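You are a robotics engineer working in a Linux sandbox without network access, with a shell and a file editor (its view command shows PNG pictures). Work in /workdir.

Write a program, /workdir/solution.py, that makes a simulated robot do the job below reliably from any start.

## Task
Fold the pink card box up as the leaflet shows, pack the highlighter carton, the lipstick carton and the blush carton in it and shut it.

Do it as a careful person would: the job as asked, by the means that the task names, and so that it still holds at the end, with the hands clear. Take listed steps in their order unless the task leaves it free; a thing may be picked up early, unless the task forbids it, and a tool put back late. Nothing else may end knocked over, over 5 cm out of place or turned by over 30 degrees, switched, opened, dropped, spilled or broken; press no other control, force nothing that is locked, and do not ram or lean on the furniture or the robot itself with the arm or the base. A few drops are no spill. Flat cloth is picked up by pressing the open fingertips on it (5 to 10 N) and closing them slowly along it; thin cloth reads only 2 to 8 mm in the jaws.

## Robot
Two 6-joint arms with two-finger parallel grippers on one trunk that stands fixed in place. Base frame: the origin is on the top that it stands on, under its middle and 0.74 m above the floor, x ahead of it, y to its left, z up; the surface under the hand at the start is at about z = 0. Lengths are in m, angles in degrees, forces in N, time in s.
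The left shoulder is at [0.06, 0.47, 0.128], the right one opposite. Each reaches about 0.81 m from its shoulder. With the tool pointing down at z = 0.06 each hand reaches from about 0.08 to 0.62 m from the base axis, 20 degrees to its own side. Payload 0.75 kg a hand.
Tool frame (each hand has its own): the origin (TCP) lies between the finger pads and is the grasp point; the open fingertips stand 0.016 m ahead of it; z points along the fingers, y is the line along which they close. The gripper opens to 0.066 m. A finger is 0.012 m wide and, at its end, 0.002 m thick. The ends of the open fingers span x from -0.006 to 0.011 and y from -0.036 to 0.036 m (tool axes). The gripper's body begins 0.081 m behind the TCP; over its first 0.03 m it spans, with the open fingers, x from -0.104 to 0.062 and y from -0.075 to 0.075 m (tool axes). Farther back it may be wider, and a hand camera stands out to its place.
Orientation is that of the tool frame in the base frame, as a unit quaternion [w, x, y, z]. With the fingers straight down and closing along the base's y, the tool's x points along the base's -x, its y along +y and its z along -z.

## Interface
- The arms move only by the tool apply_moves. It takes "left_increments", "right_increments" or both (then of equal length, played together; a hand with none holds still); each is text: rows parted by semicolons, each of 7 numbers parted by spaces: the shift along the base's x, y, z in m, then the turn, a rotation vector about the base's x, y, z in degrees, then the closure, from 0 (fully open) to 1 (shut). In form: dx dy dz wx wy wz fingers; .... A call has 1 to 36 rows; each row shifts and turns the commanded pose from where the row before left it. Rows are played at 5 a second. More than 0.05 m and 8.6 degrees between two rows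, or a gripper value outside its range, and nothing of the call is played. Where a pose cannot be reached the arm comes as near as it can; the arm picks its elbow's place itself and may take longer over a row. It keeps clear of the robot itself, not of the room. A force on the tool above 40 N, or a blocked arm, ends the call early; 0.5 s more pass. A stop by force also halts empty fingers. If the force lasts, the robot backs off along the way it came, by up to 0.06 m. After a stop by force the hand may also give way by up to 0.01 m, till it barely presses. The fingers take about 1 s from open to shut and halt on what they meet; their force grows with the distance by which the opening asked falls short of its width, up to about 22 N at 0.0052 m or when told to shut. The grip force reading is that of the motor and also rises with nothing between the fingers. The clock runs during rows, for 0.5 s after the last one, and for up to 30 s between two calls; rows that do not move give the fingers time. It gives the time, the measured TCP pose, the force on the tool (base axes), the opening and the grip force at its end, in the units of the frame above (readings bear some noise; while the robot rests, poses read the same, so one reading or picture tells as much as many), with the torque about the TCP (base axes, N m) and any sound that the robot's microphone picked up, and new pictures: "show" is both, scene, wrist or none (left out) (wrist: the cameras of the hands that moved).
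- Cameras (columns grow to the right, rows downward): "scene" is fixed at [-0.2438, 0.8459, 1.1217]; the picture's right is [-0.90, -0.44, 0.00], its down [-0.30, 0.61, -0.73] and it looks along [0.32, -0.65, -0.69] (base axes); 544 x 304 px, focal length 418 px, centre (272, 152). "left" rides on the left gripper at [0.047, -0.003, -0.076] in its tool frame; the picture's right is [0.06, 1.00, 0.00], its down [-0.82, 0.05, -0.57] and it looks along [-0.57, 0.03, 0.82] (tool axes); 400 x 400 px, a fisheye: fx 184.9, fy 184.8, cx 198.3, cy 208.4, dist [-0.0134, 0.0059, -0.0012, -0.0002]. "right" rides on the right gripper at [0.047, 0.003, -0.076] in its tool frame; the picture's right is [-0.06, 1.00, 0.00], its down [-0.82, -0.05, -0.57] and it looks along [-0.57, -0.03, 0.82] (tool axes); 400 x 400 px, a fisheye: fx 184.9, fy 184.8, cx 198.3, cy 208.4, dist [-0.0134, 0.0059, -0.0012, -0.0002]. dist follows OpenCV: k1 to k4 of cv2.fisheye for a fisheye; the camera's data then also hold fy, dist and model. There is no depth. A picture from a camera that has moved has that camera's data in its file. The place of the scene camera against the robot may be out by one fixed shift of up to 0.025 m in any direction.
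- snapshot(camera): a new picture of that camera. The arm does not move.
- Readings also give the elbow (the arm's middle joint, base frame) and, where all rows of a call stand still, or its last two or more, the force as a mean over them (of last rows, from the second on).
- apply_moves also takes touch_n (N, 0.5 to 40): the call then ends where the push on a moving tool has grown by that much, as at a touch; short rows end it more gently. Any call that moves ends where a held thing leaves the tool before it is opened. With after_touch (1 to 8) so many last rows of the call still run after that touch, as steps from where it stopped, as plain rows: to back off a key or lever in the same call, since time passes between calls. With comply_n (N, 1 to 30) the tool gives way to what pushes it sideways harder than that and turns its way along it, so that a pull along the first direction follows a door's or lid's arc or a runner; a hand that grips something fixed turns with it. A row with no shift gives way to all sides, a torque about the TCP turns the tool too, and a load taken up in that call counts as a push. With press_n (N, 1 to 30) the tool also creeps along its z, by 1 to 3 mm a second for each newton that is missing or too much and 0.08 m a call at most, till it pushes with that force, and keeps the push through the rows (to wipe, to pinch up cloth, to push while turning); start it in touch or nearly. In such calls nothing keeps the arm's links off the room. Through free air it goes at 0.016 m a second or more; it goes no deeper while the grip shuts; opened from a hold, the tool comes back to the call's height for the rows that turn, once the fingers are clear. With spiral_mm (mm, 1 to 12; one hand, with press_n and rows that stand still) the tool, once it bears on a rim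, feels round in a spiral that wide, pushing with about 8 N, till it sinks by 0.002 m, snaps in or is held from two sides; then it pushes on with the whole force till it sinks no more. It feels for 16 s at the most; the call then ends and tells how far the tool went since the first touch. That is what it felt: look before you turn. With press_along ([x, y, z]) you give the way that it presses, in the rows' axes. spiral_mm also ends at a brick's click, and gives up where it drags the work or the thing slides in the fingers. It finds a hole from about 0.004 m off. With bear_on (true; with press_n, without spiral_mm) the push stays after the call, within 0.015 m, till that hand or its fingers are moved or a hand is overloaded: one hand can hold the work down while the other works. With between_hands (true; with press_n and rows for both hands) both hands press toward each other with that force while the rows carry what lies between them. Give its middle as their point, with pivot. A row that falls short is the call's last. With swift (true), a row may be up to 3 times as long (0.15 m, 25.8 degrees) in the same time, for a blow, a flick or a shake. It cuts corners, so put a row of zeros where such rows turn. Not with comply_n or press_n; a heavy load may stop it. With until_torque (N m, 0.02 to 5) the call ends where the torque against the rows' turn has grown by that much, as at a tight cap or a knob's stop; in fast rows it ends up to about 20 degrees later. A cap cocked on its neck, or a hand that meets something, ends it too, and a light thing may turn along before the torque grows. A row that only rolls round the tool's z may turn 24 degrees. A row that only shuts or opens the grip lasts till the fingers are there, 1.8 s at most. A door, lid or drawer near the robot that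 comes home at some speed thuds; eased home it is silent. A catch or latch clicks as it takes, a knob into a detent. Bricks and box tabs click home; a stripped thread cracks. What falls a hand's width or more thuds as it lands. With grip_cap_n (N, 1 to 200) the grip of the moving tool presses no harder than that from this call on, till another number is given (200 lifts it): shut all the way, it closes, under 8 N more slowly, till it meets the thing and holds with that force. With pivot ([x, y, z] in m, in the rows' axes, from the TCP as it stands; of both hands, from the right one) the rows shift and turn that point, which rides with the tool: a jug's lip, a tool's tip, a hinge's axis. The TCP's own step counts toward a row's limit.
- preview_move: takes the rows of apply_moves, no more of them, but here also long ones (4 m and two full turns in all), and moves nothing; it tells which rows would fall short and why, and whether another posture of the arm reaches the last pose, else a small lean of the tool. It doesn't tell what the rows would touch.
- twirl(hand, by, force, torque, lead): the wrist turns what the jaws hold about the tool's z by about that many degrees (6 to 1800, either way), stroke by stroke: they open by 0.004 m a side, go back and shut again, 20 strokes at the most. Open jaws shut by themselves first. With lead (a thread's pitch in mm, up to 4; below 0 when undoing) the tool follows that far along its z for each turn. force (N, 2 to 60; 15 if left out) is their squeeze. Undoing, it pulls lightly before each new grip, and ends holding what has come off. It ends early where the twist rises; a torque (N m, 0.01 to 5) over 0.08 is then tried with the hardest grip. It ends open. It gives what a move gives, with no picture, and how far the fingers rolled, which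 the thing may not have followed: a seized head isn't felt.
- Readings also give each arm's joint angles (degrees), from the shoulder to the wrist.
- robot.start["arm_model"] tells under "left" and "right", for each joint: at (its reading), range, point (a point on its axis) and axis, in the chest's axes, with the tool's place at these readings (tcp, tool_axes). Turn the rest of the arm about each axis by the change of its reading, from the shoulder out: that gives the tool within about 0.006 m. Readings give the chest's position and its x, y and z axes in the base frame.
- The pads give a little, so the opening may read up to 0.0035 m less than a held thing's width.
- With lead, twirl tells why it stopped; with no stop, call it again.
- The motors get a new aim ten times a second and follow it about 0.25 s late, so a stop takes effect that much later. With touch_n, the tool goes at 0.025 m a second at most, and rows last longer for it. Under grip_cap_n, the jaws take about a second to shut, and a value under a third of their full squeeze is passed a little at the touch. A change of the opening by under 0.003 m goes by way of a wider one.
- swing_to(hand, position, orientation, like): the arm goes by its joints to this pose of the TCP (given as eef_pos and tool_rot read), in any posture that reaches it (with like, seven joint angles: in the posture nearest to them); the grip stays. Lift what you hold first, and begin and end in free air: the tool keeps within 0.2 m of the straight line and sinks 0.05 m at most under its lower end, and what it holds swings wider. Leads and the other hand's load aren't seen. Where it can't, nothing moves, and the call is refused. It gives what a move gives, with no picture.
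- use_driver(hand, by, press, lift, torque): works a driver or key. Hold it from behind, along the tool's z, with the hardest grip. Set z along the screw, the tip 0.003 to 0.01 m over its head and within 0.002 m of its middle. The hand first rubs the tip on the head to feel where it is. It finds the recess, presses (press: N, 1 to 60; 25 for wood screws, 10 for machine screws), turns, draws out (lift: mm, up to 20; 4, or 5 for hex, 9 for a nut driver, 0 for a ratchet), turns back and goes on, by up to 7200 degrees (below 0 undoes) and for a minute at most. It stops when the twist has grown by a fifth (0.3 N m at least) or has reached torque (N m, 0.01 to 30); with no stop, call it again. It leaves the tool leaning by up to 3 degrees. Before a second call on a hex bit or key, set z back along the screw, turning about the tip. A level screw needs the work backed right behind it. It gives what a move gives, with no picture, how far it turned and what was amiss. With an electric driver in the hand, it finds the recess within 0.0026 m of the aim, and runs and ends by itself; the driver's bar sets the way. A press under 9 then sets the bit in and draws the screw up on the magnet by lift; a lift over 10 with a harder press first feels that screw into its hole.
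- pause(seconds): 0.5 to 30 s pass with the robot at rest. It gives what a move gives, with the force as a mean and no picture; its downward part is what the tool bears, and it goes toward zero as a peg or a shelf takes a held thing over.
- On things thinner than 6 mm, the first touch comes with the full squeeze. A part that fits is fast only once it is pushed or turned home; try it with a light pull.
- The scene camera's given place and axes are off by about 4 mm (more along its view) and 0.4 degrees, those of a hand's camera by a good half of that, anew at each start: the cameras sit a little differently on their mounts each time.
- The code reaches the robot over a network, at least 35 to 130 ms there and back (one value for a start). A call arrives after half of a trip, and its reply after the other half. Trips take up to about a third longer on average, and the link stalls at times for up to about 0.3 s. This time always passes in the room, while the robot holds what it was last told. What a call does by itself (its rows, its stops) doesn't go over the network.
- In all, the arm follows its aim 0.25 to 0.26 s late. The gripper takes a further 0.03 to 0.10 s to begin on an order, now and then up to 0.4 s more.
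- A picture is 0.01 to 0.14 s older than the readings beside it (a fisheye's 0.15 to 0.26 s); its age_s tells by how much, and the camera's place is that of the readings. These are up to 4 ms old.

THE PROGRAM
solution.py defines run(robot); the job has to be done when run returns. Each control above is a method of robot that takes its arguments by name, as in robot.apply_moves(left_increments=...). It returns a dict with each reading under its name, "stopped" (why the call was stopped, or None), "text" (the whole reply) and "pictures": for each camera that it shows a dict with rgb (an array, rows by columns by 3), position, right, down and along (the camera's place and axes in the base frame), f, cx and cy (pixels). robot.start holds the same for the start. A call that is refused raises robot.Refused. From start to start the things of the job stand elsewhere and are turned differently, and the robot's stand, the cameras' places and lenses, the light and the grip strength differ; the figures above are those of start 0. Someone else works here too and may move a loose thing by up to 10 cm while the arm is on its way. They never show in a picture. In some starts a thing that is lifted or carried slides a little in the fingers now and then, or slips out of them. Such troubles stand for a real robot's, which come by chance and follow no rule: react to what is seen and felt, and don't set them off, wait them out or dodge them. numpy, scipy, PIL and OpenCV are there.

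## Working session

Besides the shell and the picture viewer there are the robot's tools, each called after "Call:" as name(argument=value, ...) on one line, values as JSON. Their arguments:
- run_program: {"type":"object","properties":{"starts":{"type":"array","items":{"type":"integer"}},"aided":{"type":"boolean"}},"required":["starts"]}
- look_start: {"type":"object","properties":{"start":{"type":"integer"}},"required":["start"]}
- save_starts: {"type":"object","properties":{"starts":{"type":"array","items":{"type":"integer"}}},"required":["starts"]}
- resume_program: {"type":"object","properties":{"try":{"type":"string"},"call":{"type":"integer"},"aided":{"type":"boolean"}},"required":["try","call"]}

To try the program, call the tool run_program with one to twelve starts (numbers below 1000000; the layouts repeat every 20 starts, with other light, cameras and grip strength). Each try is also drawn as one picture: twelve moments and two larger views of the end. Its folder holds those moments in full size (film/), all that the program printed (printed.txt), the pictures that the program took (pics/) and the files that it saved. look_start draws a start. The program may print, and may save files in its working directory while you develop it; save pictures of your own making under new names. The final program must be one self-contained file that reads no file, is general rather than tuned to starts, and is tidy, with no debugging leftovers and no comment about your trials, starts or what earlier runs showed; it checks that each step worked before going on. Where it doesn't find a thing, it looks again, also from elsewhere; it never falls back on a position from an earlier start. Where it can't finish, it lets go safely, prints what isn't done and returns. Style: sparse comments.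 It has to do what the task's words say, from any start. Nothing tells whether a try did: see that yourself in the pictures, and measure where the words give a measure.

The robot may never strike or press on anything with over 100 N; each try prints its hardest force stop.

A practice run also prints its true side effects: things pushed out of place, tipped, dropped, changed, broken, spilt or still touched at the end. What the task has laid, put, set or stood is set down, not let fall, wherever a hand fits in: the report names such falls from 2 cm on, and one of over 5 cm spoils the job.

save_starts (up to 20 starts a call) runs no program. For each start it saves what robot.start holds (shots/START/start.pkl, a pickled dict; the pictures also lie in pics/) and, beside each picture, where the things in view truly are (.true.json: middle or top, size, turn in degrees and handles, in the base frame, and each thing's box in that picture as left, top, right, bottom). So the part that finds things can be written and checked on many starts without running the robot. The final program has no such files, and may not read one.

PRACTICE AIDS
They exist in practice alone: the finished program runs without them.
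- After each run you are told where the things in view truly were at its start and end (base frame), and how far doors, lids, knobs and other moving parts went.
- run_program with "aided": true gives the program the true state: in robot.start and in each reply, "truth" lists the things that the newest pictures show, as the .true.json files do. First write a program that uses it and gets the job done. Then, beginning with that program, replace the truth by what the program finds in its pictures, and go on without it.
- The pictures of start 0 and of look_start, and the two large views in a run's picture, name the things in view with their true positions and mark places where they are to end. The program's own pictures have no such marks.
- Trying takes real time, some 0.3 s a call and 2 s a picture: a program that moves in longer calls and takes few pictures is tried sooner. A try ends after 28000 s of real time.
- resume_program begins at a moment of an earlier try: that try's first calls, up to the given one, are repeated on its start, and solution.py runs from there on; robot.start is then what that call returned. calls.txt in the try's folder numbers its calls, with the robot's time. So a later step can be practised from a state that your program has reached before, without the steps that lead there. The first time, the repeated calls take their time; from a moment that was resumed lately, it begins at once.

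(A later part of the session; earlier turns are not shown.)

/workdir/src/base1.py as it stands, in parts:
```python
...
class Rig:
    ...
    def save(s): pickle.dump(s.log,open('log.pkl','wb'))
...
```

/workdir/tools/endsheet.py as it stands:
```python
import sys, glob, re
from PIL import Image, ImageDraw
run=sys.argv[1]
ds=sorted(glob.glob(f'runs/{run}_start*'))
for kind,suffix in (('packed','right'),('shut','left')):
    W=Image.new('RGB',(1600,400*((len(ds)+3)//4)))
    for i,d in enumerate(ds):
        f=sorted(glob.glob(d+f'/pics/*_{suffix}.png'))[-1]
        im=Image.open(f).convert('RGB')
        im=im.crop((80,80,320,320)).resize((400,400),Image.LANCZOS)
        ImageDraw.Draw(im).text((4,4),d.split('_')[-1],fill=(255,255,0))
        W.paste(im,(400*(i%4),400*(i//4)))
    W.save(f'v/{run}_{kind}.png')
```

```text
truly, at the start (base frame, m): pink card box middle [0.155, 0.01, 0.001], turned -113.0 degrees; highlighter carton middle [0.027, -0.253, 0.017], turned -83.0 degrees; pink card box inside top [0.156, 0.009, 0.003], turned -113.0 degrees; lipstick carton middle [0.115, -0.252, 0.019], turned -94.0 degrees; blush carton middle [0.203, -0.25, 0.017], turned -97.0 degrees; pink card box back wall middle [0.239, -0.027, 0.001], turned to -0.0 degrees (shut 90.0, open 0.0); pink card box lid middle [0.319, -0.062, 0.001], turned to -0.0 degrees (shut 90.0, open 0.0); pink card box left back ear middle [0.285, 0.081, 0.001], turned to 0.0 degrees (shut 90.0, open 0.0); pink card box left lid wing middle [0.365, 0.035, 0.001], turned to 0.0 degrees (shut 90.0, open 0.0); pink card box lid flap middle [0.396, -0.095, 0.001], turned to 0.0 degrees (shut 90.0, open 0.0); pink card box left side middle [0.202, 0.118, 0.001], turned to -0.0 degrees (shut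 90.0, open 0.0); pink card box right lid wing middle [0.28, -0.161, 0.001], turned to 0.0 degrees (shut 90.0, open 0.0); pink card box right back ear middle [0.192, -0.134, 0.001], turned to 0.0 degrees (shut 90.0, open 0.0); pink card box right side middle [0.108, -0.098, 0.001], turned to -0.0 degrees (shut 90.0, open 0.0); white wash cloth middle [0.305, -0.442, 0.019], its own corners [[0.378, -0.394, 0.003], [0.371, -0.505, 0.003], [0.236, -0.401, 0.003], [0.378, -0.367, 0.013]], 36% lying open; pink card box front wall middle [0.07, 0.046, 0.001], turned to -0.0 degrees (shut 90.0, open 0.0)
truly, at the end (base frame, m): pink card box inside top [0.242, 0.029, 0.003], turned -9.0 degrees; white wash cloth middle [0.305, -0.442, 0.019], its own corners [[0.378, -0.394, 0.003], [0.371, -0.505, 0.003], [0.236, -0.401, 0.003], [0.378, -0.367, 0.013]], 36% lying open; narrow work board middle [0.115, -0.251, 0.004], turned -89.0 degrees; pink card box back wall middle [0.252, 0.093, 0.028], turned to 87.7 degrees (shut 90.0, open 0.0); pink card box wall top middle [0.232, -0.035, 0.054], turned to 83.7 degrees (shut 90.0, open 0.0); pink card box lid middle [0.242, 0.034, 0.053], turned to 92.6 degrees (shut 90.0, open 0.0); pink card box front wall middle [0.231, -0.038, 0.028], turned to 89.5 degrees (shut 90.0, open 0.0); pink card box inner wall middle [0.232, -0.032, 0.029], turned to 95.5 degrees (shut 90.0, open 0.0); pink card box lid flap middle [0.233, -0.028, 0.031], turned to 87.2 degrees (shut 90.0, open 0.0); pink card box left lid wing middle [0.156, 0.044, 0.034], turned to 89.7 degrees (shut 90.0, open 0.0); pink card box left side middle [0.151, 0.041, 0.028], turned to 89.9 degrees (shut 90.0, open 0.0); pink card box right side middle [0.332,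 0.013, 0.028], turned to 89.6 degrees (shut 90.0, open 0.0); box leaflet middle [0.597, 0.027, 0.133], turned -88.0 degrees
truly, parts that move: pink card box back wall turns from 90 (shut) to 0 (open) degrees: -0 at the start, -1.2 to 87.7 on the way, 87.7 at the end; pink card box lid turns from 90 (shut) to 0 (open) degrees: -0 at the start, -5.4 to 92.6 on the way, 92.6 at the end; pink card box left back ear turns from 90 (shut) to 0 (open) degrees: 0 at the start, -80.4 to 161.9 on the way, 89.5 at the end; pink card box left lid wing turns from 90 (shut) to 0 (open) degrees: 0 at the start, 0 to 171.3 on the way, 89.7 at the end; pink card box lid flap turns from 90 (shut) to 0 (open) degrees: 0 at the start, 0 to 102.6 on the way, 87.2 at the end; pink card box left side turns from 90 (shut) to 0 (open) degrees: -0 at the start, -0 to 163.5 on the way, 89.9 at the end; pink card box right lid wing turns from 90 (shut) to 0 (open) degrees: 0 at the start, 0 to 172 on the way, 89.2 at the end; pink card box right back ear turns from 90 (shut) to 0 (open) degrees: 0 at the start, -80.4 to 162.6 on the way, 89.5 at the end
The box is folded, packed and shut.

start 592115: the program ran to its end; ended at 949 s after 389 calls; force stops 0; side effects: none; picture: runs/057_start592115/film.png
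truly, at the start (base frame, m): pink card box middle [0.145, -0.046, 0.001], turned -79.0 degrees; highlighter carton middle [0.169, -0.297, 0.017], turned -81.0 degrees; pink card box inside top [0.147, -0.046, 0.003], turned -79.0 degrees; lipstick carton middle [0.257, -0.292, 0.019], turned -92.0 degrees; blush carton middle [0.345, -0.288, 0.017], turned -95.0 degrees; pink card box lid middle [0.321, -0.012, 0.001], turned to -0.0 degrees (shut 90.0, open 0.0); pink card box back wall middle [0.236, -0.029, 0.001], turned to -0.0 degrees (shut 90.0, open 0.0); pink card box left lid wing middle [0.304, 0.094, 0.001], turned to 0.0 degrees (shut 90.0, open 0.0); pink card box lid flap middle [0.403, 0.004, 0.001], turned to 0.0 degrees (shut 90.0, open 0.0); pink card box right lid wing middle [0.345, -0.116, 0.001], turned to 0.0 degrees (shut 90.0, open 0.0); pink card box left back ear middle [0.212, 0.086, 0.001], turned to 0.0 degrees (shut 90.0, open 0.0); pink card box right back ear middle [0.258, -0.144, 0.001], turned to 0.0 degrees (shut 90.0, open 0.0); pink card box left side middle [0.123, 0.069, 0.001], turned to -0.0 degrees (shut 90.0, open 0.0); pink card box right side middle [0.168, -0.162, 0.001], turned to -0.0 degrees (shut 90.0, open 0.0); box leaflet middle [0.586, -0.015, 0.133], turned -97.0 degrees; white wash cloth middle [0.305, -0.492, 0.019], its own corners [[0.378, -0.444, 0.003], [0.371, -0.555, 0.003], [0.236, -0.451, 0.003], [0.378, -0.417, 0.013]], 36% lying open
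truly, at the end (base frame, m): pink card box inside top [0.243, 0.018, 0.003], turned -10.0 degrees; narrow work board middle [0.257, -0.292, 0.004], turned -87.0 degrees; pink card box back wall middle [0.254, 0.082, 0.028], turned to 87.6 degrees (shut 90.0, open 0.0); pink card box wall top middle [0.231, -0.045, 0.054], turned to 83.8 degrees (shut 90.0, open 0.0); white wash cloth middle [0.305, -0.492, 0.019], its own corners [[0.378, -0.444, 0.003], [0.371, -0.555, 0.003], [0.236, -0.451, 0.003], [0.378, -0.417, 0.013]], 36% lying open; pink card box lid middle [0.244, 0.023, 0.055], turned to 91.4 degrees (shut 90.0, open 0.0); pink card box front wall middle [0.231, -0.048, 0.028], turned to 89.5 degrees (shut 90.0, open 0.0); pink card box lid flap middle [0.232, -0.038, 0.034], turned to 88.3 degrees (shut 90.0, open 0.0); pink card box inner wall middle [0.232, -0.042, 0.029], turned to 95.4 degrees (shut 90.0, open 0.0); pink card box left lid wing middle [0.157, 0.035, 0.035], turned to 89.1 degrees (shut 90.0, open 0.0); pink card box left side middle [0.153, 0.033, 0.028], turned to 90.1 degrees (shut 90.0, open 0.0); pink card box right side middle [0.332, 0.0, 0.028], turned to 89.5 degrees (shut 90.0, open 0.0); box leaflet middle [0.586, -0.015, 0.133], turned -97.0 degrees
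truly, parts that move: pink card box lid turns from 90 (shut) to 0 (open) degrees: -0 at the start, -2.6 to 91.4 on the way, 91.4 at the end; pink card box back wall turns from 90 (shut) to 0 (open) degrees: -0 at the start, -1.3 to 87.6 on the way, 87.6 at the end; pink card box left lid wing turns from 90 (shut) to 0 (open) degrees: 0 at the start, 0 to 170 on the way, 89.1 at the end; pink card box lid flap turns from 90 (shut) to 0 (open) degrees: 0 at the start, 0 to 104.8 on the way, 88.3 at the end; pink card box right lid wing turns from 90 (shut) to 0 (open) degrees: 0 at the start, 0 to 172 on the way, 89.5 at the end; pink card box left back ear turns from 90 (shut) to 0 (open) degrees: 0 at the start, -80.4 to 161.3 on the way, 89.5 at the end; pink card box right back ear turns from 90 (shut) to 0 (open) degrees: 0 at the start, -80.4 to 162.8 on the way, 89.5 at the end; pink card box left side turns from 90 (shut) to 0 (open) degrees: -0 at the start, -0 to 163.7 on the way, 90.1 at the end
The box is folded, packed and shut.

start 688359: the program ran to its end; ended at 963 s after 393 calls; force stops 0; side effects: none; picture: runs/057_start688359/film.png
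truly, at the start (base frame, m): pink card box middle [0.161, -0.035, 0.001], turned -80.0 degrees; highlighter carton middle [0.086, -0.31, 0.017], turned -85.0 degrees; pink card box inside top [0.162, -0.035, 0.003], turned -80.0 degrees; lipstick carton middle [0.174, -0.312, 0.019], turned -96.0 degrees; blush carton middle [0.262, -0.314, 0.017], turned -99.0 degrees; white wash cloth middle [0.305, -0.492, 0.019], its own corners [[0.378, -0.444, 0.003], [0.371, -0.555, 0.003], [0.236, -0.451, 0.003], [0.378, -0.417, 0.013]], 36% lying open; narrow work board middle [0.174, -0.312, 0.004], turned -91.0 degrees; pink card box right side middle [0.182, -0.151, 0.001], turned to -0.0 degrees (shut 90.0, open 0.0); pink card box right back ear middle [0.272, -0.134, 0.001], turned to 0.0 degrees (shut 90.0, open 0.0); pink card box left lid wing middle [0.321, 0.103, 0.001], turned to 0.0 degrees (shut 90.0, open 0.0); pink card box right front ear middle [0.091, -0.167, 0.001], turned to -0.0 degrees (shut 90.0, open 0.0); pink card box right lid wing middle [0.36, -0.107, 0.001], turned to 0.0 degrees (shut 90.0, open 0.0)
truly, at the end (base frame, m): pink card box inside top [0.237, 0.027, 0.003], turned -9.0 degrees; narrow work board middle [0.174, -0.312, 0.004], turned -91.0 degrees; pink card box back wall middle [0.247, 0.092, 0.028], turned to 87.7 degrees (shut 90.0, open 0.0); pink card box wall top middle [0.227, -0.036, 0.054], turned to 83.7 degrees (shut 90.0, open 0.0); white wash cloth middle [0.305, -0.492, 0.019], its own corners [[0.378, -0.444, 0.003], [0.371, -0.555, 0.003], [0.236, -0.451, 0.003], [0.378, -0.417, 0.013]], 36% lying open; pink card box lid middle [0.238, 0.032, 0.053], turned to 93.2 degrees (shut 90.0, open 0.0); pink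 card box front wall middle [0.227, -0.039, 0.028], turned to 89.5 degrees (shut 90.0, open 0.0); pink card box inner wall middle [0.227, -0.033, 0.029], turned to 95.5 degrees (shut 90.0, open 0.0); pink card box lid flap middle [0.228, -0.029, 0.03], turned to 86.6 degrees (shut 90.0, open 0.0); pink card box left lid wing middle [0.151, 0.043, 0.033], turned to 90.1 degrees (shut 90.0, open 0.0); pink card box left side middle [0.147, 0.04, 0.028], turned to 90.3 degrees (shut 90.0, open 0.0); pink card box right side middle [0.327, 0.012, 0.028], turned to 89.4 degrees (shut 90.0, open 0.0); box leaflet middle [0.585, -0.093, 0.133], turned -83.0 degrees
truly, parts that move: pink card box right side turns from 90 (shut) to 0 (open) degrees: -0 at the start, -0 to 163.4 on the way, 89.4 at the end; pink card box right back ear turns from 90 (shut) to 0 (open) degrees: 0 at the start, -80.4 to 162.2 on the way, 89.5 at the end; pink card box left lid wing turns from 90 (shut) to 0 (open) degrees: 0 at the start, 0 to 172 on the way, 90.1 at the end; pink card box right front ear turns from 90 (shut) to 0 (open) degrees: -0 at the start, -79.4 to 162.1 on the way, 89.6 at the end; pink card box right lid wing turns from 90 (shut) to 0 (open) degrees: 0 at the start, 0 to 172 on the way, 89.8 at the end; pink card box back wall turns from 90 (shut) to 0 (open) degrees: -0 at the start, -1.2 to 87.7 on the way, 87.7 at the end; pink card box lid turns from 90 (shut) to 0 (open) degrees: -0 at the start, -3.5 to 93.2 on the way, 93.2 at the end; pink card box front wall turns from 90 (shut) to 0 (open) degrees: -0 at the start, -0.1 to 90.5 on the way, 89.5 at the end
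The box is folded, packed and shut.

start 731207: the program ran to its end; ended at 948 s after 387 calls; force stops 0; side effects: none; picture: runs/057_start731207/film.png
truly, at the start (base frame, m): pink card box middle [0.16, -0.064, 0.001], turned -104.0 degrees; highlighter carton middle [0.029, -0.314, 0.017], turned -88.0 degrees; pink card box inside top [0.162, -0.064, 0.003], turned -104.0 degrees; lipstick carton middle [0.117, -0.32, 0.019], turned -99.0 degrees; blush carton middle [0.205, -0.326, 0.017], turned -102.0 degrees; white wash cloth middle [0.305, -0.492, 0.019], its own corners [[0.377, -0.445, 0.003], [0.37, -0.555, 0.003], [0.236, -0.451, 0.003], [0.378, -0.417, 0.013]], 36% lying open; pink card box right lid wing middle [0.311, -0.212, 0.001], turned to 0.0 degrees (shut 90.0, open 0.0); pink card box right back ear middle [0.22, -0.2, 0.001], turned to 0.0 degrees (shut 90.0, open 0.0); narrow work board middle [0.117, -0.32, 0.004], turned -94.0 degrees; pink card box lid flap middle [0.415, -0.128, 0.001], turned to 0.0 degrees (shut 90.0, open 0.0); pink card box lid middle [0.334, -0.108, 0.001], turned to -0.0 degrees (shut 90.0, open 0.0); pink card box right side middle [0.131, -0.178, 0.001], turned to -0.0 degrees (shut 90.0, open 0.0); lilac tray middle [0.44, -0.755, 0.018], turned -90.0 degrees; pink card box back wall middle [0.25, -0.086, 0.001], turned to -0.0 degrees (shut 90.0, open 0.0); white tray middle [0.125, -0.712, 0.018], turned -90.0 degrees
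truly, at the end (base frame, m): pink card box inside top [0.242, 0.027, 0.003], turned -10.0 degrees; narrow work board middle [0.117, -0.32, 0.004], turned -94.0 degrees; pink card box back wall middle [0.254, 0.091, 0.028], turned to 87.7 degrees (shut 90.0, open 0.0); white wash cloth middle [0.305, -0.492, 0.019], its own corners [[0.377, -0.445, 0.003], [0.37, -0.555, 0.003], [0.236, -0.451, 0.003], [0.378, -0.417, 0.013]], 36% lying open; pink card box wall top middle [0.231, -0.037, 0.054], turned to 84.0 degrees (shut 90.0, open 0.0); pink card box lid middle [0.243, 0.032, 0.052], turned to 93.8 degrees (shut 90.0, open 0.0); pink card box front wall middle [0.231, -0.039, 0.028], turned to 89.5 degrees (shut 90.0, open 0.0); pink card box inner wall middle [0.232, -0.033, 0.029], turned to 95.2 degrees (shut 90.0, open 0.0); pink card box lid flap middle [0.233, -0.029, 0.028], turned to 86.0 degrees (shut 90.0, open 0.0); pink card box left lid wing middle [0.157, 0.044, 0.032], turned to 89.4 degrees (shut 90.0, open 0.0); pink card box left side middle [0.152, 0.041, 0.028], turned to 90.2 degrees (shut 90.0, open 0.0); pink card box right side middle [0.332, 0.009, 0.028], turned to 89.7 degrees (shut 90.0, open 0.0); box leaflet middle [0.582, -0.026, 0.133], turned -91.0 degrees
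truly, parts that move: pink card box right lid wing turns from 90 (shut) to 0 (open) degrees: 0 at the start, 0 to 172 on the way, 89 at the end; pink card box right back ear turns from 90 (shut) to 0 (open) degrees: 0 at the start, -80.4 to 162.5 on the way, 89.5 at the end; pink card box lid flap turns from 90 (shut) to 0 (open) degrees: 0 at the start, 0 to 111 on the way, 86 at the end; pink card box lid turns from 90 (shut) to 0 (open) degrees: -0 at the start, -0.4 to 93.8 on the way, 93.8 at the end; pink card box right side turns from 90 (shut) to 0 (open) degrees: -0 at the start, -0 to 163.4 on the way, 89.7 at the end; pink card box back wall turns from 90 (shut) to 0 (open) degrees: -0 at the start, -1.3 to 87.7 on the way, 87.7 at the end; pink card box right front ear turns from 90 (shut) to 0 (open) degrees: -0 at the start, -79.5 to 162.8 on the way, 89.6 at the end; pink card box left lid wing turns from 90 (shut) to 0 (open) degrees: 0 at the start, 0 to 172 on the way, 89.4 at the end
The box is folded, packed and shut.

start 846511: the program ran to its end; ended at 1009 s after 409 calls; force stops 0; side effects: none; picture: runs/057_start846511/film.png
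truly, at the start (base frame, m): pink card box middle [0.183, -0.077, 0.001], turned -111.0 degrees; highlighter carton middle [0.045, -0.329, 0.017], turned -85.0 degrees; pink card box inside top [0.185, -0.078, 0.003], turned -111.0 degrees; lipstick carton middle [0.133, -0.331, 0.019], turned -96.0 degrees; blush carton middle [0.221, -0.333, 0.017], turned -99.0 degrees; pink card box left back ear middle [0.311, 0.0, 0.001], turned to 0.0 degrees (shut 90.0, open 0.0); pink card box left side middle [0.225, 0.033, 0.001], turned to -0.0 degrees (shut 90.0, open 0.0); pink card box back wall middle [0.269, -0.11, 0.001], turned to -0.0 degrees (shut 90.0, open 0.0); pink card box left lid wing middle [0.392, -0.043, 0.001], turned to 0.0 degrees (shut 90.0, open 0.0); pink card box lid middle [0.351, -0.142, 0.001], turned to -0.0 degrees (shut 90.0, open 0.0); pink card box left front ear middle [0.139, 0.065, 0.001], turned to -0.0 degrees (shut 90.0, open 0.0); pink card box front wall middle [0.097, -0.044, 0.001], turned to -0.0 degrees (shut 90.0, open 0.0); pink card box wall top middle [0.07, -0.034, 0.001], turned to -0.0 degrees (shut 90.0, open 0.0); pink card box lid flap middle [0.429, -0.171, 0.001], turned to 0.0 degrees (shut 90.0, open 0.0); pink card box right back ear middle [0.227, -0.22, 0.001], turned to 0.0 degrees (shut 90.0, open 0.0); pink card box right side middle [0.141, -0.187, 0.001], turned to -0.0 degrees (shut 90.0, open 0.0)
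truly, at the end (base frame, m): pink card box inside top [0.242, 0.028, 0.003], turned -9.0 degrees; narrow work board middle [0.133, -0.331, 0.004], turned -91.0 degrees; pink card box back wall middle [0.252, 0.093, 0.028], turned to 87.6 degrees (shut 90.0, open 0.0); white wash cloth middle [0.305, -0.492, 0.019], its own corners [[0.378, -0.444, 0.003], [0.371, -0.555, 0.003], [0.236, -0.451, 0.003], [0.378, -0.417, 0.013]], 36% lying open; pink card box wall top middle [0.232, -0.035, 0.054], turned to 83.4 degrees (shut 90.0, open 0.0); pink card box lid middle [0.243, 0.033, 0.054], turned to 91.8 degrees (shut 90.0, open 0.0); pink card box front wall middle [0.231, -0.038, 0.028], turned to 89.5 degrees (shut 90.0, open 0.0); pink card box inner wall middle [0.232, -0.032, 0.029], turned to 95.8 degrees (shut 90.0, open 0.0); pink card box lid flap middle [0.233, -0.028, 0.033], turned to 88.0 degrees (shut 90.0, open 0.0); pink card box left lid wing middle [0.155, 0.044, 0.035], turned to 88.1 degrees (shut 90.0, open 0.0); pink card box left side middle [0.152, 0.042, 0.028], turned to 89.8 degrees (shut 90.0, open 0.0); pink card box right side middle [0.332, 0.012, 0.028], turned to 89.3 degrees (shut 90.0, open 0.0); box leaflet middle [0.587, -0.108, 0.133], turned -87.0 degrees
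truly, parts that move: pink card box left back ear turns from 90 (shut) to 0 (open) degrees: 0 at the start, -80.4 to 161.8 on the way, 89.5 at the end; pink card box left side turns from 90 (shut) to 0 (open) degrees: -0 at the start, -0 to 163.5 on the way, 89.8 at the end; pink card box back wall turns from 90 (shut) to 0 (open) degrees: -0 at the start, -1.3 to 87.6 on the way, 87.6 at the end; pink card box left lid wing turns from 90 (shut) to 0 (open) degrees: 0 at the start, 0 to 168.7 on the way, 88.1 at the end; pink card box lid turns from 90 (shut) to 0 (open) degrees: -0 at the start, -4.1 to 91.8 on the way, 91.8 at the end; pink card box left front ear turns from 90 (shut) to 0 (open) degrees: -0 at the start, -79.7 to 162.9 on the way, 89.6 at the end; pink card box front wall turns from 90 (shut) to 0 (open) degrees: -0 at the start, -0.1 to 90.5 on the way, 89.5 at the end; pink card box wall top turns from 90 (shut) to 0 (open) degrees: -0 at the start, -0 to 98.7 on the way, 83.4 at the end
The box is folded, packed and shut.

start 954018: the program ran to its end; ended at 972 s after 400 calls; force stops 0; side effects: none; picture: runs/057_start954018/film.png
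truly, at the start (base frame, m): pink card box middle [0.186, 0.026, 0.001], turned -119.0 degrees; highlighter carton middle [0.076, -0.251, 0.017], turned -86.0 degrees; pink card box inside top [0.188, 0.025, 0.003], turned -119.0 degrees; lipstick carton middle [0.164, -0.253, 0.019], turned -97.0 degrees; blush carton middle [0.251, -0.256, 0.017], turned -100.0 degrees; pink card box back wall middle [0.267, -0.019, 0.001], turned to -0.0 degrees (shut 90.0, open 0.0); pink card box lid middle [0.343, -0.061, 0.001], turned to -0.0 degrees (shut 90.0, open 0.0); pink card box left back ear middle [0.323, 0.084, 0.001], turned to 0.0 degrees (shut 90.0, open 0.0); pink card box left lid wing middle [0.398, 0.031, 0.001], turned to 0.0 degrees (shut 90.0, open 0.0); pink card box right back ear middle [0.21, -0.121, 0.001], turned to 0.0 degrees (shut 90.0, open 0.0); pink card box left side middle [0.243, 0.129, 0.001], turned to -0.0 degrees (shut 90.0, open 0.0); pink card box right lid wing middle [0.295, -0.156, 0.001], turned to 0.0 degrees (shut 90.0, open 0.0); pink card box lid flap middle [0.416, -0.101, 0.001], turned to 0.0 degrees (shut 90.0, open 0.0); pink card box right side middle [0.129, -0.077, 0.001], turned to -0.0 degrees (shut 90.0, open 0.0); pink card box front wall middle [0.106, 0.07, 0.001], turned to -0.0 degrees (shut 90.0, open 0.0); pink card box left front ear middle [0.163, 0.173, 0.001], turned to -0.0 degrees (shut 90.0, open 0.0)
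truly, at the end (base frame, m): pink card box inside top [0.242, 0.03, 0.003], turned -9.0 degrees; narrow work board middle [0.164, -0.253, 0.004], turned -92.0 degrees; white wash cloth middle [0.305, -0.442, 0.019], its own corners [[0.378, -0.394, 0.003], [0.371, -0.505, 0.003], [0.236, -0.401, 0.003], [0.378, -0.367, 0.013]], 36% lying open; pink card box back wall middle [0.252, 0.094, 0.028], turned to 87.6 degrees (shut 90.0, open 0.0); pink card box wall top middle [0.231, -0.034, 0.054], turned to 84.0 degrees (shut 90.0, open 0.0); pink card box lid middle [0.243, 0.035, 0.055], turned to 91.1 degrees (shut 90.0, open 0.0); pink card box front wall middle [0.231, -0.037, 0.028], turned to 89.5 degrees (shut 90.0, open 0.0); pink card box lid flap middle [0.233, -0.027, 0.035], turned to 88.5 degrees (shut 90.0, open 0.0); pink card box inner wall middle [0.232, -0.031, 0.029], turned to 95.2 degrees (shut 90.0, open 0.0); pink card box left lid wing middle [0.155, 0.045, 0.036], turned to 88.5 degrees (shut 90.0, open 0.0); pink card box left side middle [0.151, 0.043, 0.028], turned to 89.9 degrees (shut 90.0, open 0.0); pink card box right side middle [0.332, 0.014, 0.028], turned to 89.8 degrees (shut 90.0, open 0.0); box leaflet middle [0.593, -0.031, 0.133], turned -85.0 degrees
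truly, parts that move: pink card box back wall turns from 90 (shut) to 0 (open) degrees: -0 at the start, -1.3 to 87.6 on the way, 87.6 at the end; pink card box lid turns from 90 (shut) to 0 (open) degrees: -0 at the start, -1.3 to 91.1 on the way, 91.1 at the end; pink card box left back ear turns from 90 (shut) to 0 (open) degrees: 0 at the start, -80.4 to 161.6 on the way, 89.5 at the end; pink card box left lid wing turns from 90 (shut) to 0 (open) degrees: 0 at the start, 0 to 170.6 on the way, 88.5 at the end; pink card box right back ear turns from 90 (shut) to 0 (open) degrees: 0 at the start, -80.4 to 162.1 on the way, 89.5 at the end; pink card box left side turns from 90 (shut) to 0 (open) degrees: -0 at the start, -0 to 163.6 on the way, 89.9 at the end; pink card box right lid wing turns from 90 (shut) to 0 (open) degrees: 0 at the start, 0 to 172 on the way, 90.4 at the end; pink card box lid flap turns from 90 (shut) to 0 (open) degrees: 0 at the start, 0 to 103.3 on the way, 88.5 at the end
The box is folded, packed and shut.
```

```bash
cd /workdir && ./py tools/endsheet.py 057 && python3 -c "
from PIL import Image
W=Image.new('RGB',(1920,720))
for i,k in enumerate(('packed','shut')): W.paste(Image.open(f'v/057_{k}.png').resize((960,720),Image.LANCZOS),(960*i,0))
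W.save('v/057_both.png')" && cmp solution.py keep/final_056.py && cmp solution.py runs/057_start23401/solution.py && echo same
```

```text
same
```

View /workdir/v/057_both.png

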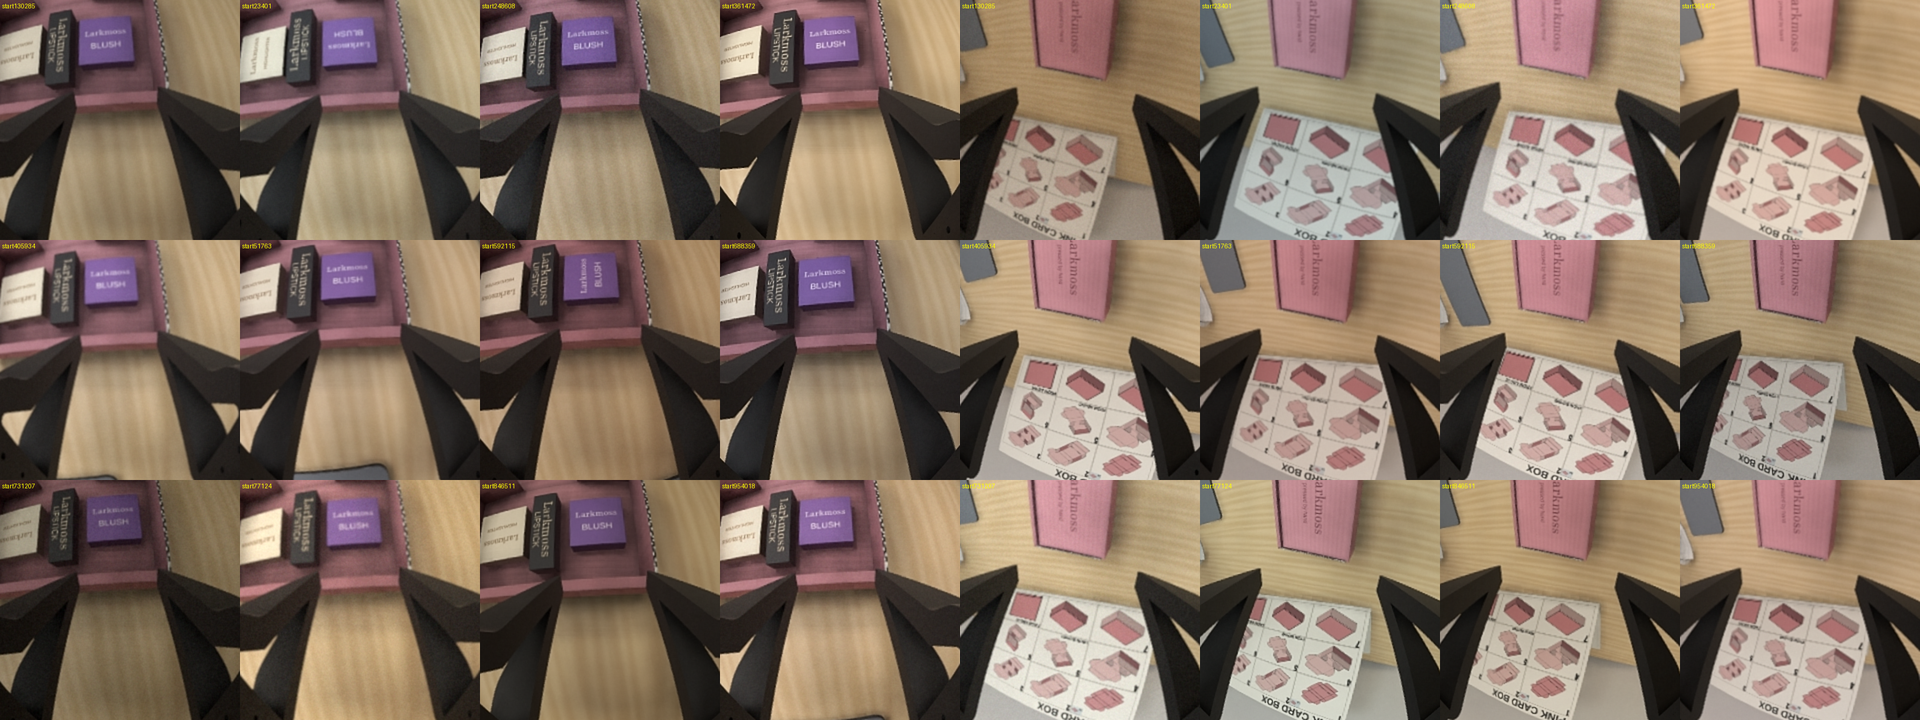

